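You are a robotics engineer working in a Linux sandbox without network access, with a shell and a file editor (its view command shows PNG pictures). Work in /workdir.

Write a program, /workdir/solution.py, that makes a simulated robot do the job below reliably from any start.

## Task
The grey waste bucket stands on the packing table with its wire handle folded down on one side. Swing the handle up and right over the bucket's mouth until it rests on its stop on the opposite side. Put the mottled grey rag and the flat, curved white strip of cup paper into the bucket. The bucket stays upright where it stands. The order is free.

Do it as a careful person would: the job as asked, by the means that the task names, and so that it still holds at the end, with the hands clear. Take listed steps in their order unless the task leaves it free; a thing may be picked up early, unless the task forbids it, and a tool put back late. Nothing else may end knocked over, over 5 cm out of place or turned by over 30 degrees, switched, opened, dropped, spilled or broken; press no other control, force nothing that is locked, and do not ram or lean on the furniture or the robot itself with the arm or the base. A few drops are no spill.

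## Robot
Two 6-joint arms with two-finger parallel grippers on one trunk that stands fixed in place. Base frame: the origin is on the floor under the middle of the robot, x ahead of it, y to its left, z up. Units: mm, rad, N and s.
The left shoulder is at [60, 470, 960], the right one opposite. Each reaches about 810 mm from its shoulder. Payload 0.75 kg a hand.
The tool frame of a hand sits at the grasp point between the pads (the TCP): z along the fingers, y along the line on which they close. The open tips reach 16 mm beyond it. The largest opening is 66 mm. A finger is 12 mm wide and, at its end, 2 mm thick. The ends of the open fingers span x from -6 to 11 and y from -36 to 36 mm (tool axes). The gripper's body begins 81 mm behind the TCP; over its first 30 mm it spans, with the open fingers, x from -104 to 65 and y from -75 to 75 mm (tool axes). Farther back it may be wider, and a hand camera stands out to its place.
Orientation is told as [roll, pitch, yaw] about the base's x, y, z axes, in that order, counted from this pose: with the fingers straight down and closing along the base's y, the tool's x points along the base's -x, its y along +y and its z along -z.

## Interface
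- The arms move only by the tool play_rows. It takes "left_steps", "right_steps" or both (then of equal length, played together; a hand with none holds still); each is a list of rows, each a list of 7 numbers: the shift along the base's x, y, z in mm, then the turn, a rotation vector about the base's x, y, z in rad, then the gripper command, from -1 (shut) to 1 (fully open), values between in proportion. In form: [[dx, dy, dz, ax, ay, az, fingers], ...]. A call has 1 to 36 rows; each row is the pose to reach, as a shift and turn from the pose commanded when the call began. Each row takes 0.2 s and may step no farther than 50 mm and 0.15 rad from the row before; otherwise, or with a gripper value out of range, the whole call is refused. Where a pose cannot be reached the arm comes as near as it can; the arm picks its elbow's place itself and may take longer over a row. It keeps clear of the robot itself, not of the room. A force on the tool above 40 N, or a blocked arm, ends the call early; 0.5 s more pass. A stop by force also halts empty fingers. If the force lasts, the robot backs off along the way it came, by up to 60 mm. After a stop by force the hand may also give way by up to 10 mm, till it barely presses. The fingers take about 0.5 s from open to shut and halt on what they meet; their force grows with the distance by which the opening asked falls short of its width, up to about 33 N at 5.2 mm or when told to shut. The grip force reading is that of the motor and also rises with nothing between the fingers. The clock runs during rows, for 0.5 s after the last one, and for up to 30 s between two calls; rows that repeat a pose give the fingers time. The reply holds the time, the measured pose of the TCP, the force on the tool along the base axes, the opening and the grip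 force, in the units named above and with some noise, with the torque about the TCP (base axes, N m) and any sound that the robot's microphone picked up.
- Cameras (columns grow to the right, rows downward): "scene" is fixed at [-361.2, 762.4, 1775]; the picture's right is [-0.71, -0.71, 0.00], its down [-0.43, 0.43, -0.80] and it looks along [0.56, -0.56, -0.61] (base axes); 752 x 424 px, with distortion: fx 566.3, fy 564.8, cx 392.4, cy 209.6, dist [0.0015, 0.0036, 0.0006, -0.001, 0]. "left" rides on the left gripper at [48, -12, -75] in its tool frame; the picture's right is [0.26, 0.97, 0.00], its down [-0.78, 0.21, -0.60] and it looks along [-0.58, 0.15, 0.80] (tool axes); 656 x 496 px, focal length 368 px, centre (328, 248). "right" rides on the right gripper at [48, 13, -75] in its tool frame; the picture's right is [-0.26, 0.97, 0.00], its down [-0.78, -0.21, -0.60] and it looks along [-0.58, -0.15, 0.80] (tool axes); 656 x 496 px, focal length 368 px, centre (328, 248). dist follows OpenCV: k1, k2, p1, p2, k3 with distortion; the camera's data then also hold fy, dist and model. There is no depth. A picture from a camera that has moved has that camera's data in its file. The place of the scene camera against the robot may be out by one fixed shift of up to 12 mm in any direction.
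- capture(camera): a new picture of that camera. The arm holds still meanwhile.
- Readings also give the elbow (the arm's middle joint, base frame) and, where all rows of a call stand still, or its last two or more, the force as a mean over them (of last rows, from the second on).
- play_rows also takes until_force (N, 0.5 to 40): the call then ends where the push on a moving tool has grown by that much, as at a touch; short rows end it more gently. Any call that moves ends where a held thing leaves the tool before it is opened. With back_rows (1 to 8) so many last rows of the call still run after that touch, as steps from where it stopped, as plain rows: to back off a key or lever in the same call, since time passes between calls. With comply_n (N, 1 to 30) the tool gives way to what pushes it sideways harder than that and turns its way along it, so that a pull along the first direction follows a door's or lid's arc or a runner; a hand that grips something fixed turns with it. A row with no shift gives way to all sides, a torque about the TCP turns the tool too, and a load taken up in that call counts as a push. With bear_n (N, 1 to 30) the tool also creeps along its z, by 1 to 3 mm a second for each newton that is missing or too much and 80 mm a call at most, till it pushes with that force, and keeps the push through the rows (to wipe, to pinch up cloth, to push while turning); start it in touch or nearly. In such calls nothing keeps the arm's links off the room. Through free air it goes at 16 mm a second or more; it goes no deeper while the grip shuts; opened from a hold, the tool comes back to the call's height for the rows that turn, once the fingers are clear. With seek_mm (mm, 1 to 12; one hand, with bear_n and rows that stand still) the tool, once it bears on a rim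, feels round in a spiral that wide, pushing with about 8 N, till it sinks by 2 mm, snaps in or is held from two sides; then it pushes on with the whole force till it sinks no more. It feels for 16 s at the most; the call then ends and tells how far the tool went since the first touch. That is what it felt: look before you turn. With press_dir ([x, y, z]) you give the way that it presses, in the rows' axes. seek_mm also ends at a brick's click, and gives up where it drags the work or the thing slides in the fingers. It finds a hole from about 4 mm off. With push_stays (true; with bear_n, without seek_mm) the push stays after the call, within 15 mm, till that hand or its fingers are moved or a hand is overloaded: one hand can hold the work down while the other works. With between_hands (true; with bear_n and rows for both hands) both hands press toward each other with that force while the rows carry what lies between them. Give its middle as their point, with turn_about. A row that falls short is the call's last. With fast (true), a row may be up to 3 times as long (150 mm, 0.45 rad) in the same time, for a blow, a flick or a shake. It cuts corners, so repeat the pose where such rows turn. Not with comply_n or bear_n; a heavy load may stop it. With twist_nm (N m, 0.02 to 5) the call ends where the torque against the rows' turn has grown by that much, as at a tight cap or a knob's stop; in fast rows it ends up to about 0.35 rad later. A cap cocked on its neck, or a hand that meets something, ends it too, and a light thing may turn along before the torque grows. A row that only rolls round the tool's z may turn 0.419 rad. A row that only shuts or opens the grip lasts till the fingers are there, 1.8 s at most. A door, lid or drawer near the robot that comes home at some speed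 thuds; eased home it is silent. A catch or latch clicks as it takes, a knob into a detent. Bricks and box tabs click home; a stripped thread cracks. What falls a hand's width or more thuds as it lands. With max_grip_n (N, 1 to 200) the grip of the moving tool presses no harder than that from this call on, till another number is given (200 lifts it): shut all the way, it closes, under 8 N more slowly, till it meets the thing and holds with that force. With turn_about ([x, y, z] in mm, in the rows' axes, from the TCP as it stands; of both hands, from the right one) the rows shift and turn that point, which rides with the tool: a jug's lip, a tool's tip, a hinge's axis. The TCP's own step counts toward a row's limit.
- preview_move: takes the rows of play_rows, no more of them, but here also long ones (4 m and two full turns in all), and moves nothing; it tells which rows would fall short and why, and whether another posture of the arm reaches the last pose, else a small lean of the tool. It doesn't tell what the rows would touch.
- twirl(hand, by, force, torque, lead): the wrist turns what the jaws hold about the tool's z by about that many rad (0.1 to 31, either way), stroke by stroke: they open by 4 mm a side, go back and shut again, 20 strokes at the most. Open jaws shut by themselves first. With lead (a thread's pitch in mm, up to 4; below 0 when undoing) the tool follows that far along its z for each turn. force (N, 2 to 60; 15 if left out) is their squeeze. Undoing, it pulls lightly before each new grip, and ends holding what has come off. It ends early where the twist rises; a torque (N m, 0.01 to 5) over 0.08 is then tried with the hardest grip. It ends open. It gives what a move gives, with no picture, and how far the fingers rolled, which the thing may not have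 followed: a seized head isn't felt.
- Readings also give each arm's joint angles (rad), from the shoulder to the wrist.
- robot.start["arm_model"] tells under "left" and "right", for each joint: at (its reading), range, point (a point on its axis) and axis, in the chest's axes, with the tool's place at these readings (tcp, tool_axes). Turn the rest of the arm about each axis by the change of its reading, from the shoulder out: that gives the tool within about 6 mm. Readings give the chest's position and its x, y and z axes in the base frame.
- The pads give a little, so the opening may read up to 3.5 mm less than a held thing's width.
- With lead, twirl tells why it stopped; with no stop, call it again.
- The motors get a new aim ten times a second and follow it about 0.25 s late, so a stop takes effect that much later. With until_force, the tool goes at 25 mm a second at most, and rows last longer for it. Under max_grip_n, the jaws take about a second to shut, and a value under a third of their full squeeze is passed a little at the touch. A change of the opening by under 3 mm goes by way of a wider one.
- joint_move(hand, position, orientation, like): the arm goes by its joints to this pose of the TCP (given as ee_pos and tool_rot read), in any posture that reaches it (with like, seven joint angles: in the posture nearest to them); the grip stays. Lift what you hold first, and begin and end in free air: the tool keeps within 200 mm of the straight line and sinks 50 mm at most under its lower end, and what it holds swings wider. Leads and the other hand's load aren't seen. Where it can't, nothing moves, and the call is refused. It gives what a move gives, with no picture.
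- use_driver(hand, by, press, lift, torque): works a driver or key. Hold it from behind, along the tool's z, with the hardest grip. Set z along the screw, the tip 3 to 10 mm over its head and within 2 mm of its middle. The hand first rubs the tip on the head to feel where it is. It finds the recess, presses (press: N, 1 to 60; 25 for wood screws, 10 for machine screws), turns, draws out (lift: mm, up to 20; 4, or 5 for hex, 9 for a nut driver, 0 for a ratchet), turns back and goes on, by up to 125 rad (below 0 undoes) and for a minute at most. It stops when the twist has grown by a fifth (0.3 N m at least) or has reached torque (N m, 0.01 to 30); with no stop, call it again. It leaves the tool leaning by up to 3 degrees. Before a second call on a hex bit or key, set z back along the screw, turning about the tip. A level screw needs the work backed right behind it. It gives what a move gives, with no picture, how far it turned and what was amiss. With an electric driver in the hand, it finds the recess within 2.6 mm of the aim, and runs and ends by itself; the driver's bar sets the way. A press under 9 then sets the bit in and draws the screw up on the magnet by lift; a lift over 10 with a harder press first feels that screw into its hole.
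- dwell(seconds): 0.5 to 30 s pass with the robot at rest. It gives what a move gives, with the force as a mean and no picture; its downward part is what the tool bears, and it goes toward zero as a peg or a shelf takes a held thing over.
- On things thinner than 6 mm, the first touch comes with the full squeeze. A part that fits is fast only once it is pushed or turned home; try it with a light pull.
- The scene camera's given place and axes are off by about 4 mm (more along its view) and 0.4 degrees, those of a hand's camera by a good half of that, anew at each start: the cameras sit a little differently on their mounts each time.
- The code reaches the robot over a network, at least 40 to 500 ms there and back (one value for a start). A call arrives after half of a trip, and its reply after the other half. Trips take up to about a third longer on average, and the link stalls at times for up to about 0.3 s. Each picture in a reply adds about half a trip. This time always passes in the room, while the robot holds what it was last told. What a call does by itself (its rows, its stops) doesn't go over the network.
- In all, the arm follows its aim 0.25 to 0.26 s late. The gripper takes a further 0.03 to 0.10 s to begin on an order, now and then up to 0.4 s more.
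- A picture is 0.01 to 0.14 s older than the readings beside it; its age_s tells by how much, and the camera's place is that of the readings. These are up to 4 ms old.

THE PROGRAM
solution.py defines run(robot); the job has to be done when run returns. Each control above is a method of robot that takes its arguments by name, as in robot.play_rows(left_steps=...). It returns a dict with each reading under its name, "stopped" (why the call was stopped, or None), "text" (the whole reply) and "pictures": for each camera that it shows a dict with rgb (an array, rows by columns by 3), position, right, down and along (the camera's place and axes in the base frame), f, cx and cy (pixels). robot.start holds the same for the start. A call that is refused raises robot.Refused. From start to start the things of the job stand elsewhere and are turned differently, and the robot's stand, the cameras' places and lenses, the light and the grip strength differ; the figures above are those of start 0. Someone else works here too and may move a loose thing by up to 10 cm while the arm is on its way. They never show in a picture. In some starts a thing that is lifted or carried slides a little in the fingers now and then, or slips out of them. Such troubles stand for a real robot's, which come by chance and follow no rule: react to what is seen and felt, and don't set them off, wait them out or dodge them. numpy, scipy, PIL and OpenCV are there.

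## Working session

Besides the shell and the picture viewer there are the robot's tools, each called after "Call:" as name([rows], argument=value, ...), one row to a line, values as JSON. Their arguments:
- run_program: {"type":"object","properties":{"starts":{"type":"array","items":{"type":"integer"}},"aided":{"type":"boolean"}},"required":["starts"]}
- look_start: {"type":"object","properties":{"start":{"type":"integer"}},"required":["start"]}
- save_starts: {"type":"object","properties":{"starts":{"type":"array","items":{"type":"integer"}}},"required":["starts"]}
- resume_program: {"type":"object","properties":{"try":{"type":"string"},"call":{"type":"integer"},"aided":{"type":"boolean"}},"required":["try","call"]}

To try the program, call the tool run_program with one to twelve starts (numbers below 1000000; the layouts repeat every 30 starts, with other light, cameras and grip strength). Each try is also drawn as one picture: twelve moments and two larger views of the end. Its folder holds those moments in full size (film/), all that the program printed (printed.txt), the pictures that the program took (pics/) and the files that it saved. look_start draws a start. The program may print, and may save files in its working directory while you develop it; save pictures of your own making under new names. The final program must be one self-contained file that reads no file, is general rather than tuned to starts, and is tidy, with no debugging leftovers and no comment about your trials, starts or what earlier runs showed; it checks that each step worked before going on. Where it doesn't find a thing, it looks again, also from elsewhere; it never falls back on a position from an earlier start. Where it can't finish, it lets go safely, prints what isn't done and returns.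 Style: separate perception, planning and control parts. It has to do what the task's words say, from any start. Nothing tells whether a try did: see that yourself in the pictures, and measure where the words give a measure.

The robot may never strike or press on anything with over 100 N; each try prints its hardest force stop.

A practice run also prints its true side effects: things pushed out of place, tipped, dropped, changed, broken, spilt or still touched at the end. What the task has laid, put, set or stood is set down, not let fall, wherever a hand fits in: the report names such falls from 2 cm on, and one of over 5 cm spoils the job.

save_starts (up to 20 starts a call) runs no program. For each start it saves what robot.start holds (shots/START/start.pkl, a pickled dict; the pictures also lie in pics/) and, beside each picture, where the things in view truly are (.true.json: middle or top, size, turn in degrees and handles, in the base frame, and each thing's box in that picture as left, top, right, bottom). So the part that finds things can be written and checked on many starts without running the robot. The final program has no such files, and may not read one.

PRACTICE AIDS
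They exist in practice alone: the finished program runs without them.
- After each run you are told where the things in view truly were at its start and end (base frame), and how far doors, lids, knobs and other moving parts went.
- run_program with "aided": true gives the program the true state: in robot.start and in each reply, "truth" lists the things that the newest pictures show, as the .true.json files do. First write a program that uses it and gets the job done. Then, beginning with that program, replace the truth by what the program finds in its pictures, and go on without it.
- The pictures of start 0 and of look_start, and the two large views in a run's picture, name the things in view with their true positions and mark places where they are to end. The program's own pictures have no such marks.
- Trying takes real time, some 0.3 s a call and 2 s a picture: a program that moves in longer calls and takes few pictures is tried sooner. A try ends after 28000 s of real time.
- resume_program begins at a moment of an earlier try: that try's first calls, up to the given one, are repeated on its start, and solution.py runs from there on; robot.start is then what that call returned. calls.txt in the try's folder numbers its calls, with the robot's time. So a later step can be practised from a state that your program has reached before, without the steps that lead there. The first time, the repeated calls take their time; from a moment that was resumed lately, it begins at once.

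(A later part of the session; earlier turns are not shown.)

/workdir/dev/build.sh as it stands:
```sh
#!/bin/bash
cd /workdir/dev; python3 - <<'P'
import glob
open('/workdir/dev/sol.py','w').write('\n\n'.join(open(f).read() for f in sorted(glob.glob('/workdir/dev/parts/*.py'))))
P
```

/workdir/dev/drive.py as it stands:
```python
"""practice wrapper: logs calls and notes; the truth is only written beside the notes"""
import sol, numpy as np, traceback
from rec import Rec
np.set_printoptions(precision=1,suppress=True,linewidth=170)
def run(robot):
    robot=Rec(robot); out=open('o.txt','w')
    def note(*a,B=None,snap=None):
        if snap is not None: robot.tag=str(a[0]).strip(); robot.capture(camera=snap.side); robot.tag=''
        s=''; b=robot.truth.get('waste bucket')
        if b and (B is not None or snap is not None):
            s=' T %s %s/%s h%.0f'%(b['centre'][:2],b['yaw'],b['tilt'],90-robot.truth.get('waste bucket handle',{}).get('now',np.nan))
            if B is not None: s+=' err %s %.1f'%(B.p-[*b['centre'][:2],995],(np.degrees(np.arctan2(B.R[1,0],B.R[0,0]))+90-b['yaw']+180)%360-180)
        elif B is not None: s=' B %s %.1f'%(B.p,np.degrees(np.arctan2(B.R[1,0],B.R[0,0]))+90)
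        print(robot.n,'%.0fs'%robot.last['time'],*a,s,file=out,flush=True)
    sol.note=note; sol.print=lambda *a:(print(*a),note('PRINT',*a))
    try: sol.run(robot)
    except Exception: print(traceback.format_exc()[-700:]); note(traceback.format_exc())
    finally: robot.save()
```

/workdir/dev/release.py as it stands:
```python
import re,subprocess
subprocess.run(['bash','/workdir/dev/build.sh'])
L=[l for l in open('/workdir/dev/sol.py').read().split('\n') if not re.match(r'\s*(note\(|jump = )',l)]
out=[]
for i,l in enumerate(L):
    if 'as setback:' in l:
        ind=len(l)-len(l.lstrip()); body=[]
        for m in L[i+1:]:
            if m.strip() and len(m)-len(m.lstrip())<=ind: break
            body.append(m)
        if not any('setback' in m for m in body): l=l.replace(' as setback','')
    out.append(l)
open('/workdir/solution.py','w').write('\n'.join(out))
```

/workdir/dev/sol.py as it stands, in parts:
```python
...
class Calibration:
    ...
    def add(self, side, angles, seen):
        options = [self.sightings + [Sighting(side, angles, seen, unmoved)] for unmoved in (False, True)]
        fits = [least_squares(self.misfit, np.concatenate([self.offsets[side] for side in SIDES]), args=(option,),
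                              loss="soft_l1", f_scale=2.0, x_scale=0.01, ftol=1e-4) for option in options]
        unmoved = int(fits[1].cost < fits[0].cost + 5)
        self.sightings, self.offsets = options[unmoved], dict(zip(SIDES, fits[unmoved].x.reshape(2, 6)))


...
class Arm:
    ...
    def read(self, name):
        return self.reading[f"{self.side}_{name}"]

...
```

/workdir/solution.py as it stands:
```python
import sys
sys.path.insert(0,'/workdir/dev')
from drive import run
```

Call:
run_program(starts=[50,51,52,53,55,56,57,58,59], aided=true)

```text
start 50: the program ran to its end; ended at 196 s after 109 calls; force stops 0; side effects: none; picture: runs/019_start50/film.png
truly, at the start (base frame, mm): waste bucket handle middle [306.0, -27.0, 988.0], turned to 93.0 degrees (shut 93.0, open -93.0); cotton rag middle [310.0, -270.0, 753.0], its own corners [[229.0, -219.0, 751.0], [257.0, -357.0, 751.0], [388.0, -318.0, 756.0], [361.0, -184.0, 752.0]], 93% lying open; waste bucket middle [435.0, 3.0, 883.0], turned -77.0 degrees; paper cup blank middle [330.0, 250.0, 750.0], its own corners [[267.0, 285.0, 750.0], [334.0, 178.0, 750.0], [389.0, 188.0, 750.0], [300.0, 330.0, 750.0]], 100% lying open; top cup middle [480.0, -420.0, 876.0], turned -90.0 degrees; top cup middle [475.0, -330.0, 876.0], turned -23.0 degrees; counted cup stack middle [480.0, -420.0, 823.0], turned -90.0 degrees; counted cup stack middle [475.0, -330.0, 823.0], turned -23.0 degrees; top cup middle [580.0, -415.0, 876.0], turned 111.0 degrees; top cup middle [485.0, -240.0, 876.0], turned 44.0 degrees; top cup middle [575.0, -320.0, 876.0], turned 178.0 degrees; counted cup stack middle [580.0, -415.0, 823.0], turned 111.0 degrees; cup scale tare button middle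 [464.0, 365.0, 769.0], slid to -0.0 (shut 0.0, open 2.0); counted cup stack middle [485.0, -240.0, 823.0], turned 44.0 degrees
truly, at the end (base frame, mm): waste bucket handle middle [568.0, 30.0, 989.0], turned to -93.0 degrees (shut 93.0, open -93.0); waste bucket middle [438.0, 2.0, 883.0], turned -78.0 degrees; paper cup blank middle [428.0, 19.0, 789.0], its own corners [[479.0, -18.0, 814.0], [438.0, 84.0, 776.0], [387.0, 83.0, 754.0], [446.0, -59.0, 810.0]], 86% lying open; top cup middle [480.0, -420.0, 876.0], turned -90.0 degrees; top cup middle [475.0, -330.0, 876.0], turned -23.0 degrees; counted cup stack middle [480.0, -420.0, 823.0], turned -90.0 degrees; counted cup stack middle [475.0, -330.0, 823.0], turned -23.0 degrees; top cup middle [580.0, -415.0, 876.0], turned 111.0 degrees; top cup middle [485.0, -240.0, 876.0], turned 44.0 degrees; top cup middle [575.0, -320.0, 876.0], turned 178.0 degrees; counted cup stack middle [580.0, -415.0, 823.0], turned 111.0 degrees; cup scale tare button middle [464.0, 365.0, 769.0], slid to -0.0 (shut 0.0, open 2.0); counted cup stack middle [485.0, -240.0, 823.0], turned 44.0 degrees; counted cup stack middle [575.0, -320.0, 823.0], turned 178.0 degrees
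truly, parts that move: waste bucket handle turns from 93 (shut) to -93 (open) degrees: 93 at the start, -93 to 93 on the way, -93 at the end; cup scale tare button slides from 0 (shut) to 2 (open) mm: -0 at the start, -0 to -0 on the way, -0 at the end; sealer timer dial turns from 0 (shut) to 245 (open) degrees: 105 at the start, 105 to 105 on the way, 105 at the end; sealer arm turns from 24 (shut) to 0 (open) degrees: 24 at the start, 24 to 24 on the way, 24 at the end
Done: swing the handle over.
Done: put the rag into the bucket.
Done: put the paper strip into the bucket.
Done: take the hands away.

start 51: the program ran to its end; ended at 237 s after 109 calls; force stops 1, the hardest at 40 N; side effects: none; picture: runs/019_start51/film.png
truly, at the start (base frame, mm): waste bucket handle middle [543.0, 34.0, 989.0], turned to 93.0 degrees (shut 93.0, open -93.0); cotton rag middle [260.0, -220.0, 753.0], its own corners [[179.0, -169.0, 751.0], [207.0, -307.0, 751.0], [338.0, -268.0, 756.0], [311.0, -134.0, 752.0]], 93% lying open; waste bucket middle [411.0, 50.0, 883.0], turned 83.0 degrees; paper cup blank middle [280.0, 300.0, 750.0], its own corners [[217.0, 335.0, 750.0], [284.0, 228.0, 750.0], [339.0, 238.0, 750.0], [250.0, 380.0, 750.0]], 100% lying open; top cup middle [430.0, -370.0, 876.0], turned -90.0 degrees; top cup middle [425.0, -280.0, 876.0], turned -23.0 degrees; counted cup stack middle [430.0, -370.0, 823.0], turned -90.0 degrees; top cup middle [530.0, -365.0, 876.0], turned 111.0 degrees; counted cup stack middle [425.0, -280.0, 823.0], turned -23.0 degrees; top cup middle [525.0, -270.0, 876.0], turned 178.0 degrees; cup scale tare button middle [414.0, 415.0, 769.0], slid to -0.0 (shut 0.0, open 2.0); counted cup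 stack middle [530.0, -365.0, 823.0], turned 111.0 degrees; top cup middle [435.0, -190.0, 876.0], turned 44.0 degrees; sealer arm middle [585.0, 300.0, 880.0], turned to 24.0 degrees (shut 24.0, open 0.0); sealer timer dial middle [414.0, 314.0, 771.0], turned to 105.0 degrees (shut 0.0, open 245.0); cup scale middle [500.0, 470.0, 759.0], turned -90.0 degrees
truly, at the end (base frame, mm): waste bucket handle middle [275.0, 73.0, 988.0], turned to -93.0 degrees (shut 93.0, open -93.0); cotton rag middle [444.0, 83.0, 769.0], its own corners [[368.0, 95.0, 755.0], [408.0, 102.0, 755.0], [469.0, 52.0, 756.0], [494.0, 98.0, 756.0]], 36% lying open; waste bucket middle [406.0, 53.0, 883.0], turned 81.0 degrees; paper cup blank middle [405.0, 46.0, 775.0], its own corners [[473.0, 35.0, 785.0], [376.0, 105.0, 792.0], [332.0, 85.0, 771.0], [463.0, -11.0, 755.0]], 85% lying open; top cup middle [430.0, -370.0, 876.0], turned -90.0 degrees; top cup middle [425.0, -280.0, 876.0], turned -23.0 degrees; counted cup stack middle [430.0, -370.0, 823.0], turned -90.0 degrees; top cup middle [530.0, -365.0, 876.0], turned 111.0 degrees; counted cup stack middle [425.0, -280.0, 823.0], turned -23.0 degrees; top cup middle [525.0, -270.0, 876.0], turned 178.0 degrees; cup scale tare button middle [414.0, 415.0, 769.0], slid to -0.0 (shut 0.0, open 2.0); counted cup stack middle [530.0, -365.0, 823.0], turned 111.0 degrees; top cup middle [435.0, -190.0, 876.0], turned 44.0 degrees; sealer arm middle [585.0, 300.0, 880.0], turned to 24.0 degrees (shut 24.0, open 0.0); sealer timer dial middle [414.0, 314.0, 771.0], turned to 105.0 degrees (shut 0.0, open 245.0); counted cup stack middle [525.0, -270.0, 823.0], turned 178.0 degrees
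truly, parts that move: waste bucket handle turns from 93 (shut) to -93 (open) degrees: 93 at the start, -93 to 93 on the way, -93 at the end; cup scale tare button slides from 0 (shut) to 2 (open) mm: -0 at the start, -0 to -0 on the way, -0 at the end; sealer arm turns from 24 (shut) to 0 (open) degrees: 24 at the start, 24 to 24 on the way, 24 at the end; sealer timer dial turns from 0 (shut) to 245 (open) degrees: 105 at the start, 105 to 105 on the way, 105 at the end
Done: swing the handle over.
Done: put the rag into the bucket.
Done: put the paper strip into the bucket.
Done: take the hands away.

start 52: the program ran to its end; ended at 219 s after 108 calls; force stops 0; side effects: none; picture: runs/019_start52/film.png
truly, at the start (base frame, mm): waste bucket handle middle [544.0, 44.0, 989.0], turned to 93.0 degrees (shut 93.0, open -93.0); cotton rag middle [260.0, -220.0, 753.0], its own corners [[179.0, -169.0, 751.0], [207.0, -307.0, 751.0], [338.0, -268.0, 756.0], [311.0, -134.0, 752.0]], 93% lying open; waste bucket middle [413.0, 66.0, 883.0], turned 80.0 degrees; paper cup blank middle [280.0, 300.0, 750.0], its own corners [[217.0, 335.0, 750.0], [284.0, 228.0, 750.0], [339.0, 238.0, 750.0], [250.0, 380.0, 750.0]], 100% lying open; top cup middle [430.0, -370.0, 876.0], turned -90.0 degrees; top cup middle [425.0, -280.0, 876.0], turned -23.0 degrees; counted cup stack middle [430.0, -370.0, 823.0], turned -90.0 degrees; top cup middle [530.0, -365.0, 876.0], turned 111.0 degrees; counted cup stack middle [425.0, -280.0, 823.0], turned -23.0 degrees; top cup middle [525.0, -270.0, 876.0], turned 178.0 degrees; cup scale tare button middle [414.0, 415.0, 769.0], slid to -0.0 (shut 0.0, open 2.0); counted cup stack middle [530.0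, -365.0, 823.0], turned 111.0 degrees; top cup middle [435.0, -190.0, 876.0], turned 44.0 degrees; sealer timer dial middle [414.0, 314.0, 771.0], turned to 105.0 degrees (shut 0.0, open 245.0); sealer arm middle [585.0, 300.0, 880.0], turned to 24.0 degrees (shut 24.0, open 0.0); counted cup stack middle [525.0, -270.0, 823.0], turned 178.0 degrees
truly, at the end (base frame, mm): waste bucket handle middle [280.0, 93.0, 988.0], turned to -93.0 degrees (shut 93.0, open -93.0); cotton rag middle [433.0, 110.0, 768.0], its own corners [[404.0, 32.0, 755.0], [445.0, 160.0, 759.0], [498.0, 105.0, 757.0], [389.0, 164.0, 756.0]], 42% lying open; waste bucket middle [410.0, 67.0, 883.0], turned 79.0 degrees; paper cup blank middle [398.0, 75.0, 781.0], its own corners [[461.0, 61.0, 805.0], [376.0, 140.0, 777.0], [331.0, 118.0, 754.0], [449.0, 10.0, 788.0]], 87% lying open; top cup middle [430.0, -370.0, 876.0], turned -90.0 degrees; top cup middle [425.0, -280.0, 876.0], turned -23.0 degrees; counted cup stack middle [430.0, -370.0, 823.0], turned -90.0 degrees; top cup middle [530.0, -365.0, 876.0], turned 111.0 degrees; counted cup stack middle [425.0, -280.0, 823.0], turned -23.0 degrees; cup scale tare button middle [414.0, 415.0, 769.0], slid to -0.0 (shut 0.0, open 2.0); top cup middle [525.0, -270.0, 876.0], turned 178.0 degrees; counted cup stack middle [530.0, -365.0, 823.0], turned 111.0 degrees; top cup middle [435.0, -190.0, 876.0], turned 44.0 degrees; sealer timer dial middle [414.0, 314.0, 771.0], turned to 105.0 degrees (shut 0.0, open 245.0); sealer arm middle [585.0, 300.0, 880.0], turned to 24.0 degrees (shut 24.0, open 0.0); cup scale middle [500.0, 470.0, 759.0], turned -90.0 degrees
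truly, parts that move: waste bucket handle turns from 93 (shut) to -93 (open) degrees: 93 at the start, -93 to 93 on the way, -93 at the end; cup scale tare button slides from 0 (shut) to 2 (open) mm: -0 at the start, -0 to -0 on the way, -0 at the end; sealer timer dial turns from 0 (shut) to 245 (open) degrees: 105 at the start, 105 to 105 on the way, 105 at the end; sealer arm turns from 24 (shut) to 0 (open) degrees: 24 at the start, 24 to 24 on the way, 24 at the end
Done: swing the handle over.
Done: put the rag into the bucket.
Done: put the paper strip into the bucket.
Done: take the hands away.

start 53: the program ran to its end; ended at 186 s after 108 calls; force stops 0; side effects: none; picture: runs/019_start53/film.png
truly, at the start (base frame, mm): waste bucket handle middle [429.0, -121.0, 988.0], turned to 93.0 degrees (shut 93.0, open -93.0); cotton rag middle [260.0, -220.0, 753.0], its own corners [[179.0, -169.0, 751.0], [207.0, -307.0, 751.0], [338.0, -268.0, 756.0], [311.0, -134.0, 752.0]], 93% lying open; waste bucket middle [434.0, 12.0, 883.0], turned -2.0 degrees; paper cup blank middle [280.0, 300.0, 750.0], its own corners [[217.0, 335.0, 750.0], [284.0, 228.0, 750.0], [339.0, 238.0, 750.0], [250.0, 380.0, 750.0]], 100% lying open; top cup middle [430.0, -370.0, 876.0], turned -90.0 degrees; top cup middle [425.0, -280.0, 876.0], turned -23.0 degrees; counted cup stack middle [430.0, -370.0, 823.0], turned -90.0 degrees; top cup middle [530.0, -365.0, 876.0], turned 111.0 degrees; counted cup stack middle [425.0, -280.0, 823.0], turned -23.0 degrees; cup scale tare button middle [414.0, 415.0, 769.0], slid to -0.0 (shut 0.0, open 2.0); top cup middle [525.0, -270.0, 876.0], turned 178.0 degrees; counted cup stack middle [530.0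, -365.0, 823.0], turned 111.0 degrees; top cup middle [435.0, -190.0, 876.0], turned 44.0 degrees; sealer arm middle [585.0, 300.0, 880.0], turned to 24.0 degrees (shut 24.0, open 0.0); sealer timer dial middle [414.0, 314.0, 771.0], turned to 105.0 degrees (shut 0.0, open 245.0); cup scale middle [500.0, 470.0, 759.0], turned -90.0 degrees
truly, at the end (base frame, mm): waste bucket handle middle [443.0, 147.0, 988.0], turned to -93.0 degrees (shut 93.0, open -93.0); cotton rag middle [469.0, 43.0, 769.0], its own corners [[397.0, 17.0, 755.0], [465.0, 41.0, 755.0], [531.0, 40.0, 755.0], [508.0, 81.0, 755.0]], 39% lying open; waste bucket middle [435.0, 14.0, 883.0], turned -3.0 degrees; paper cup blank middle [441.0, -5.0, 779.0], its own corners [[380.0, 16.0, 755.0], [471.0, -61.0, 755.0], [513.0, -46.0, 783.0], [386.0, 58.0, 791.0]], 79% lying open; top cup middle [430.0, -370.0, 876.0], turned -90.0 degrees; top cup middle [425.0, -280.0, 876.0], turned -23.0 degrees; counted cup stack middle [430.0, -370.0, 823.0], turned -90.0 degrees; top cup middle [530.0, -365.0, 876.0], turned 111.0 degrees; counted cup stack middle [425.0, -280.0, 823.0], turned -23.0 degrees; cup scale tare button middle [414.0, 415.0, 769.0], slid to -0.0 (shut 0.0, open 2.0); top cup middle [525.0, -270.0, 876.0], turned 178.0 degrees; counted cup stack middle [530.0, -365.0, 823.0], turned 111.0 degrees; top cup middle [435.0, -190.0, 876.0], turned 44.0 degrees; sealer arm middle [585.0, 300.0, 880.0], turned to 24.0 degrees (shut 24.0, open 0.0); sealer timer dial middle [414.0, 314.0, 771.0], turned to 105.0 degrees (shut 0.0, open 245.0); cup scale middle [500.0, 470.0, 759.0], turned -90.0 degrees
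truly, parts that move: waste bucket handle turns from 93 (shut) to -93 (open) degrees: 93 at the start, -93 to 93 on the way, -93 at the end; cup scale tare button slides from 0 (shut) to 2 (open) mm: -0 at the start, -0 to -0 on the way, -0 at the end; sealer arm turns from 24 (shut) to 0 (open) degrees: 24 at the start, 24 to 24 on the way, 24 at the end; sealer timer dial turns from 0 (shut) to 245 (open) degrees: 105 at the start, 105 to 105 on the way, 105 at the end
Done: swing the handle over.
Done: put the rag into the bucket.
Done: put the paper strip into the bucket.
Done: take the hands away.

start 55: the program ran to its end; ended at 210 s after 110 calls; force stops 1, the hardest at 40 N; side effects: none; picture: runs/019_start55/film.png
truly, at the start (base frame, mm): waste bucket handle middle [337.0, -50.0, 988.0], turned to 93.0 degrees (shut 93.0, open -93.0); cotton rag middle [260.0, -220.0, 753.0], its own corners [[179.0, -169.0, 751.0], [207.0, -307.0, 751.0], [338.0, -268.0, 756.0], [311.0, -134.0, 752.0]], 93% lying open; waste bucket middle [339.0, 83.0, 883.0], turned -1.0 degrees; paper cup blank middle [280.0, 300.0, 750.0], its own corners [[217.0, 335.0, 750.0], [284.0, 228.0, 750.0], [339.0, 238.0, 750.0], [250.0, 380.0, 750.0]], 100% lying open; top cup middle [430.0, -370.0, 876.0], turned -90.0 degrees; top cup middle [425.0, -280.0, 876.0], turned -23.0 degrees; counted cup stack middle [430.0, -370.0, 823.0], turned -90.0 degrees; top cup middle [530.0, -365.0, 876.0], turned 111.0 degrees; counted cup stack middle [425.0, -280.0, 823.0], turned -23.0 degrees; top cup middle [525.0, -270.0, 876.0], turned 178.0 degrees; cup scale tare button middle [414.0, 415.0, 769.0], slid to -0.0 (shut 0.0, open 2.0); counted cup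 stack middle [530.0, -365.0, 823.0], turned 111.0 degrees; top cup middle [435.0, -190.0, 876.0], turned 44.0 degrees; sealer arm middle [585.0, 300.0, 880.0], turned to 24.0 degrees (shut 24.0, open 0.0); sealer timer dial middle [414.0, 314.0, 771.0], turned to 105.0 degrees (shut 0.0, open 245.0); counted cup stack middle [525.0, -270.0, 823.0], turned 178.0 degrees
truly, at the end (base frame, mm): waste bucket handle middle [340.0, 216.0, 988.0], turned to -93.0 degrees (shut 93.0, open -93.0); cotton rag middle [357.0, 115.0, 763.0], its own corners [[290.0, 155.0, 755.0], [339.0, 103.0, 757.0], [405.0, 156.0, 755.0], [425.0, 137.0, 777.0]], 46% lying open; waste bucket middle [339.0, 83.0, 883.0], turned -1.0 degrees; paper cup blank middle [348.0, 88.0, 781.0], its own corners [[415.0, 84.0, 762.0], [319.0, 148.0, 791.0], [275.0, 122.0, 798.0], [403.0, 30.0, 755.0]], 90% lying open; top cup middle [430.0, -370.0, 876.0], turned -90.0 degrees; top cup middle [425.0, -280.0, 876.0], turned -23.0 degrees; counted cup stack middle [430.0, -370.0, 823.0], turned -90.0 degrees; top cup middle [530.0, -365.0, 876.0], turned 111.0 degrees; counted cup stack middle [425.0, -280.0, 823.0], turned -23.0 degrees; top cup middle [525.0, -270.0, 876.0], turned 178.0 degrees; cup scale tare button middle [414.0, 415.0, 769.0], slid to -0.0 (shut 0.0, open 2.0); counted cup stack middle [530.0, -365.0, 823.0], turned 111.0 degrees; top cup middle [435.0, -190.0, 876.0], turned 44.0 degrees; sealer timer dial middle [414.0, 314.0, 771.0], turned to 105.0 degrees (shut 0.0, open 245.0); sealer arm middle [585.0, 300.0, 880.0], turned to 24.0 degrees (shut 24.0, open 0.0); counted cup stack middle [525.0, -270.0, 823.0], turned 178.0 degrees
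truly, parts that move: waste bucket handle turns from 93 (shut) to -93 (open) degrees: 93 at the start, -93 to 93 on the way, -93 at the end; cup scale tare button slides from 0 (shut) to 2 (open) mm: -0 at the start, -0 to -0 on the way, -0 at the end; sealer arm turns from 24 (shut) to 0 (open) degrees: 24 at the start, 24 to 24 on the way, 24 at the end; sealer timer dial turns from 0 (shut) to 245 (open) degrees: 105 at the start, 105 to 105 on the way, 105 at the end
Done: swing the handle over.
Done: put the rag into the bucket.
Done: put the paper strip into the bucket.
Done: take the hands away.

start 56: the program ran to its end; ended at 198 s after 106 calls; force stops 0; side effects: none; picture: runs/019_start56/film.png
truly, at the start (base frame, mm): waste bucket handle middle [542.0, -89.0, 988.0], turned to 93.0 degrees (shut 93.0, open -93.0); cotton rag middle [310.0, -220.0, 753.0], its own corners [[229.0, -169.0, 751.0], [257.0, -307.0, 751.0], [388.0, -268.0, 756.0], [361.0, -134.0, 752.0]], 93% lying open; waste bucket middle [535.0, 44.0, 883.0], turned 3.0 degrees; paper cup blank middle [330.0, 300.0, 750.0], its own corners [[267.0, 335.0, 750.0], [334.0, 228.0, 750.0], [389.0, 238.0, 750.0], [300.0, 380.0, 750.0]], 100% lying open; top cup middle [480.0, -370.0, 876.0], turned -90.0 degrees; top cup middle [475.0, -280.0, 876.0], turned -23.0 degrees; counted cup stack middle [480.0, -370.0, 823.0], turned -90.0 degrees; top cup middle [580.0, -365.0, 876.0], turned 111.0 degrees; counted cup stack middle [475.0, -280.0, 823.0], turned -23.0 degrees; cup scale tare button middle [464.0, 415.0, 769.0], slid to -0.0 (shut 0.0, open 2.0); top cup middle [485.0, -190.0, 876.0], turned 44.0 degrees; top cup middle [575.0, -270.0, 876.0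], turned 178.0 degrees; counted cup stack middle [580.0, -365.0, 823.0], turned 111.0 degrees
truly, at the end (base frame, mm): waste bucket handle middle [535.0, 181.0, 988.0], turned to -93.0 degrees (shut 93.0, open -93.0); cotton rag middle [547.0, 64.0, 759.0], its own corners [[455.0, 91.0, 758.0], [534.0, -32.0, 755.0], [627.0, 78.0, 759.0], [593.0, 130.0, 755.0]], 77% lying open; waste bucket middle [539.0, 48.0, 883.0], turned 2.0 degrees; paper cup blank middle [553.0, 32.0, 772.0], its own corners [[488.0, 27.0, 759.0], [595.0, -20.0, 755.0], [635.0, 18.0, 762.0], [482.0, 73.0, 783.0]], 93% lying open; top cup middle [480.0, -370.0, 876.0], turned -90.0 degrees; top cup middle [475.0, -280.0, 876.0], turned -23.0 degrees; counted cup stack middle [480.0, -370.0, 823.0], turned -90.0 degrees; top cup middle [580.0, -365.0, 876.0], turned 111.0 degrees; counted cup stack middle [475.0, -280.0, 823.0], turned -23.0 degrees; cup scale tare button middle [464.0, 415.0, 769.0], slid to -0.0 (shut 0.0, open 2.0); top cup middle [485.0, -190.0, 876.0], turned 44.0 degrees; top cup middle [575.0, -270.0, 876.0], turned 178.0 degrees; counted cup stack middle [580.0, -365.0, 823.0], turned 111.0 degrees
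truly, parts that move: waste bucket handle turns from 93 (shut) to -93 (open) degrees: 93 at the start, -93 to 93 on the way, -93 at the end; cup scale tare button slides from 0 (shut) to 2 (open) mm: -0 at the start, -0 to -0 on the way, -0 at the end; sealer timer dial turns from 0 (shut) to 245 (open) degrees: 105 at the start, 105 to 105 on the way, 105 at the end; sealer arm turns from 24 (shut) to 0 (open) degrees: 24 at the start, 24 to 24 on the way, 24 at the end; hand wheel turns from 0 (shut) to 360 (open) degrees: 0 at the start, 0 to 0 on the way, 0 at the end
Done: swing the handle over.
Done: put the rag into the bucket.
Done: put the paper strip into the bucket.
Done: take the hands away.

start 57: the program ran to its end; ended at 198 s after 108 calls; force stops 1, the hardest at 41 N; side effects: none; picture: runs/019_start57/film.png
truly, at the start (base frame, mm): waste bucket handle middle [457.0, -17.0, 988.0], turned to 93.0 degrees (shut 93.0, open -93.0); cotton rag middle [260.0, -120.0, 753.0], its own corners [[179.0, -69.0, 751.0], [207.0, -207.0, 751.0], [338.0, -168.0, 756.0], [311.0, -34.0, 752.0]], 93% lying open; waste bucket middle [460.0, 116.0, 883.0], turned -1.0 degrees; paper cup blank middle [280.0, 400.0, 750.0], its own corners [[217.0, 435.0, 750.0], [284.0, 328.0, 750.0], [339.0, 338.0, 750.0], [250.0, 480.0, 750.0]], 100% lying open; top cup middle [430.0, -270.0, 876.0], turned -90.0 degrees; sealer arm middle [585.0, 400.0, 880.0], turned to 24.0 degrees (shut 24.0, open 0.0); counted cup stack middle [430.0, -270.0, 823.0], turned -90.0 degrees; sealer timer dial middle [414.0, 414.0, 771.0], turned to 105.0 degrees (shut 0.0, open 245.0); cup scale tare button middle [414.0, 515.0, 769.0], slid to -0.0 (shut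 0.0, open 2.0); top cup middle [530.0, -265.0, 876.0], turned 111.0 degrees; top cup middle [425.0, -180.0, 876.0], turned -23.0 degrees; counted cup stack middle [530.0, -265.0, 823.0], turned 111.0 degrees
truly, at the end (base frame, mm): waste bucket handle middle [464.0, 248.0, 988.0], turned to -93.0 degrees (shut 93.0, open -93.0); cotton rag middle [445.0, 148.0, 770.0], its own corners [[408.0, 98.0, 755.0], [506.0, 95.0, 755.0], [442.0, 213.0, 755.0], [416.0, 187.0, 755.0]], 49% lying open; waste bucket middle [460.0, 116.0, 883.0], turned -2.0 degrees; paper cup blank middle [448.0, 118.0, 790.0], its own corners [[395.0, 152.0, 817.0], [448.0, 49.0, 785.0], [493.0, 56.0, 755.0], [425.0, 197.0, 805.0]], 82% lying open; top cup middle [430.0, -270.0, 876.0], turned -90.0 degrees; counted cup stack middle [430.0, -270.0, 823.0], turned -90.0 degrees; sealer arm middle [585.0, 400.0, 880.0], turned to 24.0 degrees (shut 24.0, open 0.0); cup scale tare button middle [414.0, 515.0, 769.0], slid to -0.0 (shut 0.0, open 2.0); sealer timer dial middle [414.0, 414.0, 771.0], turned to 105.0 degrees (shut 0.0, open 245.0); top cup middle [530.0, -265.0, 876.0], turned 111.0 degrees; top cup middle [425.0, -180.0, 876.0], turned -23.0 degrees; counted cup stack middle [530.0, -265.0, 823.0], turned 111.0 degrees; counted cup stack middle [425.0, -180.0, 823.0], turned -23.0 degrees
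truly, parts that move: waste bucket handle turns from 93 (shut) to -93 (open) degrees: 93 at the start, -93 to 93 on the way, -93 at the end; sealer arm turns from 24 (shut) to 0 (open) degrees: 24 at the start, 24 to 24 on the way, 24 at the end; sealer timer dial turns from 0 (shut) to 245 (open) degrees: 105 at the start, 105 to 105 on the way, 105 at the end; cup scale tare button slides from 0 (shut) to 2 (open) mm: -0 at the start, -0 to -0 on the way, -0 at the end; hand wheel turns from 0 (shut) to 360 (open) degrees: 0 at the start, 0 to 0 on the way, 0 at the end
Done: swing the handle over.
Done: put the rag into the bucket.
Done: put the paper strip into the bucket.
Done: take the hands away.

start 58: the program ran to its end; ended at 214 s after 108 calls; force stops 0; side effects: none; picture: runs/019_start58/film.png
truly, at the start (base frame, mm): waste bucket handle middle [540.0, 21.0, 989.0], turned to 93.0 degrees (shut 93.0, open -93.0); cotton rag middle [260.0, -220.0, 753.0], its own corners [[179.0, -169.0, 751.0], [207.0, -307.0, 751.0], [338.0, -268.0, 756.0], [311.0, -134.0, 752.0]], 93% lying open; waste bucket middle [414.0, 61.0, 883.0], turned 72.0 degrees; paper cup blank middle [280.0, 300.0, 750.0], its own corners [[217.0, 335.0, 750.0], [284.0, 228.0, 750.0], [339.0, 238.0, 750.0], [250.0, 380.0, 750.0]], 100% lying open; top cup middle [430.0, -370.0, 876.0], turned -90.0 degrees; top cup middle [425.0, -280.0, 876.0], turned -23.0 degrees; counted cup stack middle [430.0, -370.0, 823.0], turned -90.0 degrees; top cup middle [530.0, -365.0, 876.0], turned 111.0 degrees; counted cup stack middle [425.0, -280.0, 823.0], turned -23.0 degrees; top cup middle [525.0, -270.0, 876.0], turned 178.0 degrees; cup scale tare button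 middle [414.0, 415.0, 769.0], slid to -0.0 (shut 0.0, open 2.0); counted cup stack middle [530.0, -365.0, 823.0], turned 111.0 degrees; top cup middle [435.0, -190.0, 876.0], turned 44.0 degrees; sealer timer dial middle [414.0, 314.0, 771.0], turned to 105.0 degrees (shut 0.0, open 245.0); sealer arm middle [585.0, 300.0, 880.0], turned to 24.0 degrees (shut 24.0, open 0.0); counted cup stack middle [525.0, -270.0, 823.0], turned 178.0 degrees
truly, at the end (base frame, mm): waste bucket handle middle [286.0, 101.0, 988.0], turned to -93.0 degrees (shut 93.0, open -93.0); cotton rag middle [447.0, 96.0, 770.0], its own corners [[365.0, 111.0, 755.0], [437.0, 107.0, 755.0], [500.0, 48.0, 756.0], [498.0, 111.0, 755.0]], 40% lying open; waste bucket middle [413.0, 61.0, 883.0], turned 73.0 degrees; paper cup blank middle [420.0, 55.0, 775.0], its own corners [[488.0, 61.0, 788.0], [378.0, 105.0, 794.0], [339.0, 77.0, 772.0], [490.0, 16.0, 755.0]], 81% lying open; top cup middle [430.0, -370.0, 876.0], turned -90.0 degrees; top cup middle [425.0, -280.0, 876.0], turned -23.0 degrees; counted cup stack middle [430.0, -370.0, 823.0], turned -90.0 degrees; top cup middle [530.0, -365.0, 876.0], turned 111.0 degrees; counted cup stack middle [425.0, -280.0, 823.0], turned -23.0 degrees; cup scale tare button middle [414.0, 415.0, 769.0], slid to -0.0 (shut 0.0, open 2.0); top cup middle [525.0, -270.0, 876.0], turned 178.0 degrees; counted cup stack middle [530.0, -365.0, 823.0], turned 111.0 degrees; top cup middle [435.0, -190.0, 876.0], turned 44.0 degrees; sealer arm middle [585.0, 300.0, 880.0], turned to 24.0 degrees (shut 24.0, open 0.0); sealer timer dial middle [414.0, 314.0, 771.0], turned to 105.0 degrees (shut 0.0, open 245.0); cup scale middle [500.0, 470.0, 759.0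], turned -90.0 degrees
truly, parts that move: waste bucket handle turns from 93 (shut) to -93 (open) degrees: 93 at the start, -93 to 93 on the way, -93 at the end; cup scale tare button slides from 0 (shut) to 2 (open) mm: -0 at the start, -0 to -0 on the way, -0 at the end; sealer timer dial turns from 0 (shut) to 245 (open) degrees: 105 at the start, 105 to 105 on the way, 105 at the end; sealer arm turns from 24 (shut) to 0 (open) degrees: 24 at the start, 24 to 24 on the way, 24 at the end
Done: swing the handle over.
Done: put the rag into the bucket.
Done: put the paper strip into the bucket.
Done: take the hands away.

start 59: the program ran to its end; ended at 214 s after 107 calls; force stops 0; side effects: none; picture: runs/019_start59/film.png
truly, at the start (base frame, mm): waste bucket handle middle [508.0, -105.0, 988.0], turned to 93.0 degrees (shut 93.0, open -93.0); cotton rag middle [260.0, -270.0, 753.0], its own corners [[179.0, -219.0, 751.0], [207.0, -357.0, 751.0], [338.0, -318.0, 756.0], [311.0, -184.0, 752.0]], 93% lying open; waste bucket middle [476.0, 24.0, 883.0], turned 14.0 degrees; paper cup blank middle [280.0, 250.0, 750.0], its own corners [[217.0, 285.0, 750.0], [284.0, 178.0, 750.0], [339.0, 188.0, 750.0], [250.0, 330.0, 750.0]], 100% lying open; top cup middle [430.0, -420.0, 876.0], turned -90.0 degrees; top cup middle [425.0, -330.0, 876.0], turned -23.0 degrees; counted cup stack middle [430.0, -420.0, 823.0], turned -90.0 degrees; top cup middle [530.0, -415.0, 876.0], turned 111.0 degrees; counted cup stack middle [425.0, -330.0, 823.0], turned -23.0 degrees; top cup middle [435.0, -240.0, 876.0], turned 44.0 degrees; top cup middle [525.0, -320.0, 876.0], turned 178.0 degrees; counted cup stack middle [530.0,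 -415.0, 823.0], turned 111.0 degrees; cup scale tare button middle [414.0, 365.0, 769.0], slid to -0.0 (shut 0.0, open 2.0); counted cup stack middle [435.0, -240.0, 823.0], turned 44.0 degrees; counted cup stack middle [525.0, -320.0, 823.0], turned 178.0 degrees; top cup middle [635.0, -405.0, 876.0], turned -115.0 degrees
truly, at the end (base frame, mm): waste bucket handle middle [448.0, 143.0, 988.0], turned to -93.0 degrees (shut 93.0, open -93.0); cotton rag middle [516.0, 54.0, 772.0], its own corners [[516.0, 95.0, 755.0], [475.0, -21.0, 759.0], [563.0, 71.0, 768.0], [546.0, 96.0, 813.0]], 43% lying open; waste bucket middle [480.0, 14.0, 883.0], turned 14.0 degrees; paper cup blank middle [480.0, 9.0, 772.0], its own corners [[415.0, 19.0, 755.0], [511.0, -50.0, 755.0], [557.0, -24.0, 770.0], [420.0, 66.0, 782.0]], 89% lying open; top cup middle [430.0, -420.0, 876.0], turned -90.0 degrees; top cup middle [425.0, -330.0, 876.0], turned -23.0 degrees; counted cup stack middle [430.0, -420.0, 823.0], turned -90.0 degrees; top cup middle [530.0, -415.0, 876.0], turned 111.0 degrees; counted cup stack middle [425.0, -330.0, 823.0], turned -23.0 degrees; top cup middle [435.0, -240.0, 876.0], turned 44.0 degrees; top cup middle [525.0, -320.0, 876.0], turned 178.0 degrees; counted cup stack middle [530.0, -415.0, 823.0], turned 111.0 degrees; counted cup stack middle [435.0, -240.0, 823.0], turned 44.0 degrees; counted cup stack middle [525.0, -320.0, 823.0], turned 178.0 degrees; top cup middle [635.0, -405.0, 876.0], turned -115.0 degrees; cup scale middle [500.0, 420.0, 759.0], turned -90.0 degrees
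truly, parts that move: waste bucket handle turns from 93 (shut) to -93 (open) degrees: 93 at the start, -93 to 93 on the way, -93 at the end; cup scale tare button slides from 0 (shut) to 2 (open) mm: -0 at the start, -0 to -0 on the way, -0 at the end; sealer arm turns from 24 (shut) to 0 (open) degrees: 24 at the start, 24 to 24 on the way, 24 at the end; sealer timer dial turns from 0 (shut) to 245 (open) degrees: 105 at the start, 105 to 105 on the way, 105 at the end; hand wheel turns from 0 (shut) to 360 (open) degrees: 0 at the start, 0 to 0 on the way, 0 at the end
Done: swing the handle over.
Done: put the rag into the bucket.
Done: put the paper strip into the bucket.
Done: take the hands away.
```

View /workdir/runs/019_start50/film.png

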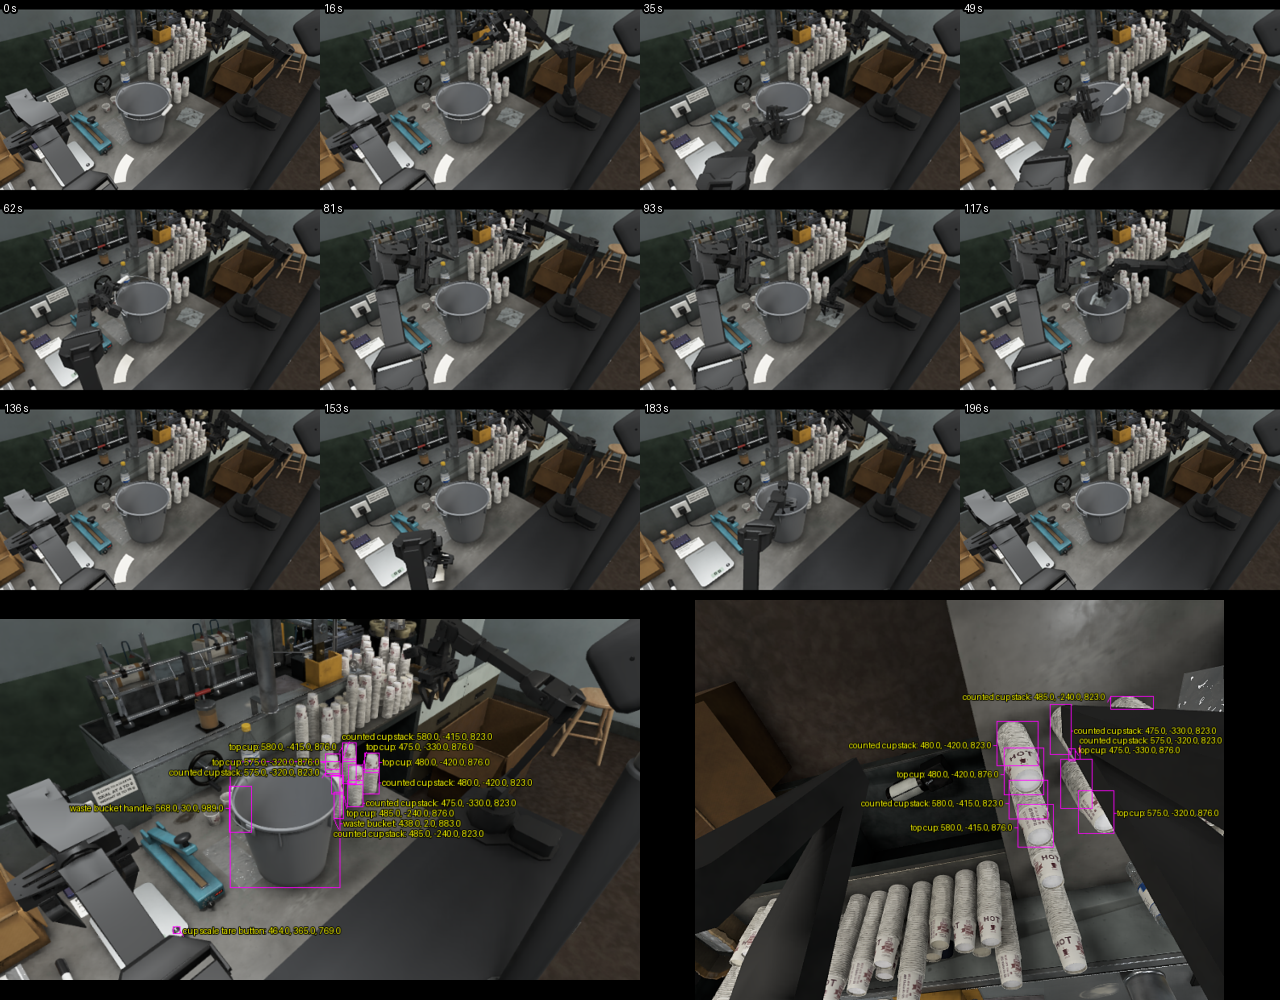

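```bash
cd /workdir/runs; ls 019_start50 019_start50/pics | head -60; for s in 50 51 52 53 55 56 57 58 59; do echo == $s; grep -E "mottles|white|handle |STOP|width|PRINT (H|R|P)|deep" 019_start$s/o.txt | cut -c1-170; done
```

```text
019_start50:
calls.txt
film
film.png
log.pkl
o.txt
pics
printed.txt
solution.py

019_start50/pics:
000_left.json
000_left.png
000_right.json
000_right.png
000_scene.json
000_scene.png
002_left.json
002_left.png
005_left.json
005_left.png
009_right.json
009_right.png
011_right.json
011_right.png
015_left.json
015_left.png
018_left.json
018_left.png
021_left.json
021_left.png
024_left.json
024_left.png
034_left.json
034_left.png
041_left.json
041_left.png
050_left.json
050_left.png
052_left.json
052_left.png
056_right.json
056_right.png
060_right.json
060_right.png
062_right.json
062_right.png
065_right.json
065_right.png
078_right.json
078_right.png
079_left.json
079_left.png
086_right.json
086_right.png
092_right.json
092_right.png
096_left.json
096_left.png
099_left.json
== 50
12 27s    handle -3: 0.90 
28 46s    handle -3: 0.03 
40 69s    handle 183: 0.68 
40 69s PRINT Done: swing the handle over. 
58 99s    width 1.9 33.1 
69 120s    deep [445.    9.1 920. ] [446.9   8.5 921.1] 1.9  T [438.0, 2.0] -78.0/0 h183
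74 132s    mottles 4404.0 25172.0 
88 153s    STOP stopped in row 2 (left hand): the held thing left the tool; the commanded pose is now the  [-0.8, -0.9, 3.2] 
91 158s    width 1.5 33.4 
102 180s    deep [441.9  -8.  920. ] [442.2  -7.2 922.2] 1.4  T [438.0, 2.0] -78.0/0 h183
107 190s    white 4364.0 
== 51
11 32s    handle -3: 0.78 
27 57s    handle -3: 0.03 
39 84s    handle 183: 0.68 
39 84s PRINT Done: swing the handle over. 
58 127s    width 3.8 6.9 
69 149s    deep [428.3  84.6 956. ] [429.5  85.4 954.9] 2.1  T [406.0, 53.0] 81.0/0 h183
74 161s    mottles 4156.0 25172.0 
87 185s    STOP stopped in row 1 (left hand): the force on the tool passed its limit at 40 N (the readings [0.7, -0.8, 3.8] 
90 191s    width 1.3 33.1 
102 217s    deep [401.5  58.5 872. ] [401.5  58.5 872.8] 1.3  T [406.0, 53.0] 81.0/0 h183
107 230s    white 5380.0 
== 52
11 31s    handle -3: 0.55 
27 52s    handle -3: 0.02 
39 77s    handle 183: 0.71 
39 77s PRINT Done: swing the handle over. 
58 118s    width 2.4 4.6 
68 138s    deep [438.4 104.4 968. ] [437.6 106.3 954.1] 2.5  T [410.0, 67.0] 79.0/0 h183
73 150s    mottles 4560.0 25172.0 
86 170s    STOP stopped in row 2 (left hand): the held thing left the tool; the commanded pose is now the  [-2.9, 2.9, 10.2] 
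89 176s    width 1.6 33.0 
101 201s    deep [411.7  77.6 860. ] [409.6  78.2 859.3] 1.6  T [410.0, 67.0] 79.0/0 h183
106 213s    white 5944.0 
== 53
12 28s    handle -3: 0.80 
28 46s    handle -3: 0.00 
40 67s    handle 183: 0.55 
40 67s PRINT Done: swing the handle over. 
58 100s    width 3.7 5.9 
69 118s    deep [455.9  48.3 920. ] [458.1  48.3 919.8] 1.9  T [435.0, 14.0] -3.0/0 h183
74 129s    mottles 3908.0 25172.0 
87 147s    STOP stopped in row 2 (left hand): the held thing left the tool; the commanded pose is now the  [-0.4, -0.6, 4.4] 
90 152s    width 1.3 31.9 
101 169s    deep [447.8   1.4 908. ] [446.9   0.4 908.1] 1.4  T [435.0, 14.0] -3.0/0 h183
106 180s    white 4996.0 
== 55
12 32s    handle -3: 0.66 
28 53s    handle -3: 0.02 
40 78s    handle 183: 0.58 
40 78s PRINT Done: swing the handle over. 
58 111s    width 2.2 29.5 
69 131s    deep [359.  122.3 956. ] [359.3 123.1 955.9] 2.0  T [339.0, 83.0] -1.0/0 h183
74 142s    mottles 4080.0 25172.0 
89 164s    STOP stopped in row 1 (left hand): the force on the tool passed its limit at 40 N (the readings [-3.1, 1.7, 4.9] 
91 168s    width 2.1 4.6 
103 192s    deep [335.7  92.6 860. ] [333.4  91.6 860. ] 2.3  T [339.0, 83.0] -1.0/0 h183
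108 204s    white 6368.0 
== 56
12 33s    handle -3: 0.81 
28 55s    handle -3: 0.07 
40 78s    handle 183: 0.71 
40 78s PRINT Done: swing the handle over. 
58 111s    width 2.6 33.2 
68 130s    deep [ 538.8   51.3 1016. ] [ 539.9   50.4 1017.1] 2.6  T [539.0, 48.0] 2.0/0 h183
73 139s    mottles 5464.0 25172.0 
86 160s    STOP stopped in row 2 (left hand): the held thing left the tool; the commanded pose is now the  [-1.7, 0.8, 3.9] 
89 165s    width 1.3 33.2 
99 182s    deep [548.3  33.5 992. ] [546.4  32.9 996.3] 1.3  T [539.0, 48.0] 2.0/0 h183
104 192s    white 6204.0 
== 57
12 30s    handle -3: 0.76 
28 49s    handle -3: 0.03 
40 72s    handle 183: 0.75 
40 72s PRINT Done: swing the handle over. 
58 104s    width 2.0 30.2 
68 122s    deep [ 470.7  121.9 1016. ] [ 470.6  122.2 1018.2] 2.0  T [460.0, 116.0] -2.0/0 h183
73 131s    mottles 5680.0 25172.0 
86 151s    STOP stopped in row 1 (left hand): the force on the tool passed its limit at 41 N (the readings [-3.3, 1.7, 0.8] 
89 158s    width 1.3 30.2 
101 179s    deep [458.3 117.1 872. ] [459.  118.2 872.2] 1.3  T [460.0, 116.0] -2.0/0 h183
106 192s    white 5676.0 
== 58
11 30s    handle -3: 0.83 
27 51s    handle -3: 0.01 
39 74s    handle 183: 0.81 
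39 74s PRINT Done: swing the handle over. 
58 113s    width 2.7 6.8 
69 133s    deep [435.4  95.6 956. ] [435.   95.5 951.7] 2.2  T [413.0, 61.0] 73.0/0 h183
74 144s    mottles 4276.0 25172.0 
89 172s    width 1.7 8.0 
101 196s    deep [407.5  67.5 860. ] [408.6  66.7 859.4] 1.2  T [413.0, 61.0] 73.0/0 h183
106 208s    white 5060.0 
== 59
11 30s    handle -3: 0.69 
27 52s    handle -3: 0.00 
39 76s    handle 183: 0.94 
39 76s PRINT Done: swing the handle over. 
58 116s    width 2.7 4.8 
69 136s    deep [503.3  43.2 956. ] [502.5  44.2 956.2] 2.4  T [480.0, 14.0] 14.0/0 h183
74 146s    mottles 4540.0 25172.0 
89 177s    width 2.9 6.2 
100 196s    deep [480.2  10.3 920. ] [482.3  10.5 917.7] 1.1  T [480.0, 14.0] 14.0/0 h183
105 208s    white 5760.0 
```

```bash
cd /workdir/runs; python3 - <<'P'
import glob,cv2,numpy as np
ims=[]
for s in (50,51,52,53,55,56,57,58,59):
    f=sorted(glob.glob(f'019_start{s}/pics/*.png'))[-1]
    im=cv2.imread(f); im=cv2.resize(im,(492,372)); cv2.putText(im,str(s),(5,25),0,0.8,(0,255,255),2); ims.append(im)
cv2.imwrite('/workdir/v/a.png',np.vstack([np.hstack(ims[i:i+3]) for i in (0,3,6)]))
P
```

```text
(no output)
```

View /workdir/v/a.png

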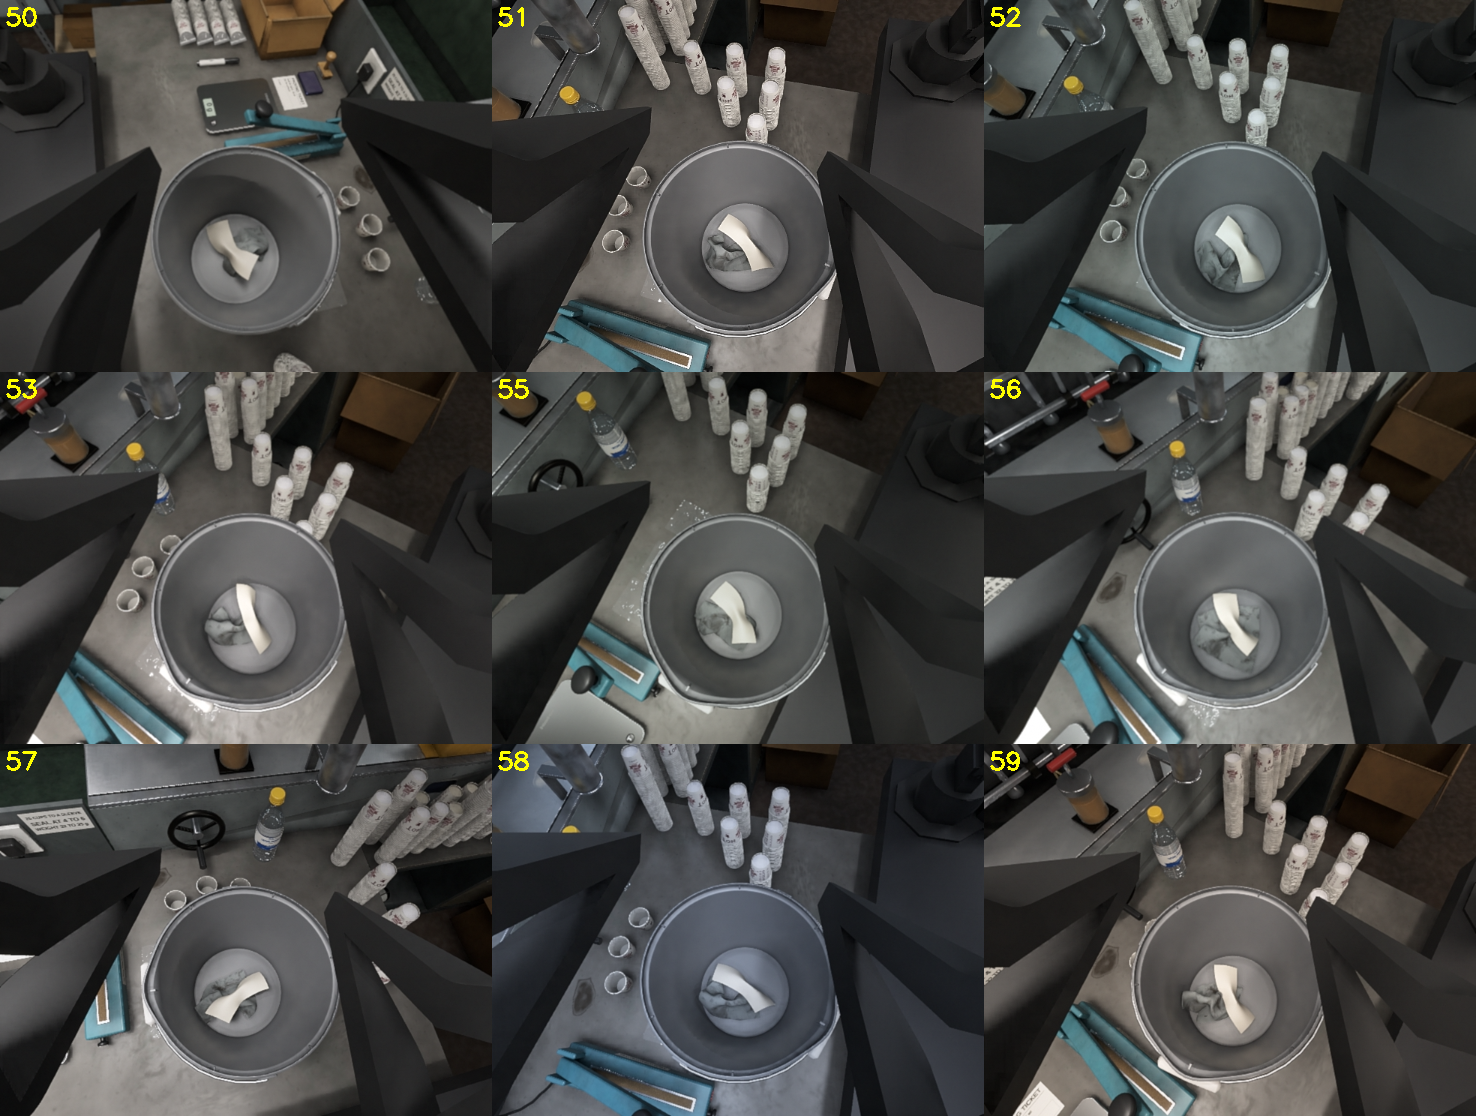

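```bash
cd /workdir/dev; python3 release.py; cd ..; wc solution.py; python3 -m pyflakes solution.py 2>&1 | head; awk 'length>120{print FILENAME":"FNR": "length}' solution.py; grep -n -i -E "note\(|jump|truth|start [0-9]|trial|open\(|pickle" solution.py; python3 - <<'P'
import ast,re,collections
src=open('/workdir/solution.py').read()
t=ast.parse(src)
names=collections.Counter(re.findall(r'[A-Za-z_]\w*',src))
defs=set()
for n in ast.walk(t):
    if isinstance(n,(ast.FunctionDef,ast.ClassDef)): defs.add(n.name)
    if isinstance(n,ast.Name) and isinstance(n.ctx,ast.Store): defs.add(n.id)
    if isinstance(n,ast.Attribute) and isinstance(n.ctx,ast.Store): defs.add(n.attr)
    if isinstance(n,ast.arg): defs.add(n.arg)
print([d for d in defs if names[d]<2])
# unused locals and args
for f in ast.walk(t):
    if isinstance(f,ast.FunctionDef):
        st={n.id for n in ast.walk(f) if isinstance(n,ast.Name) and isinstance(n.ctx,ast.Store)}|{a.arg for a in f.args.args}
        ld={n.id for n in ast.walk(f) if isinstance(n,ast.Name) and isinstance(n.ctx,ast.Load)}
        u=st-ld-{'_','self'}
        if u: print(f.name,u)
P
```

```text
 1499  8276 69441 solution.py
python3.13: No module named pyflakes
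solution.py:319: 121
solution.py:743: 122
363:        trials = found + width * rng.normal(size=(2500, 6))
364:        trials[0] = found
367:            spots = np.clip(np.rint(((trials - found) @ slopes + reach) / PROFILE_STEP) + 1, 0, table.shape[1] - 1)
368:            merit = table[np.arange(len(table)), spots.astype(int)].sum(1) - 0.6 * (trials ** 2).sum(1)
370:            best = trials[order]
372:            trials = np.vstack([best, best[pick[0]] + 0.5 * (best[pick[1]] - best[pick[2]])
['__matmul__']
```

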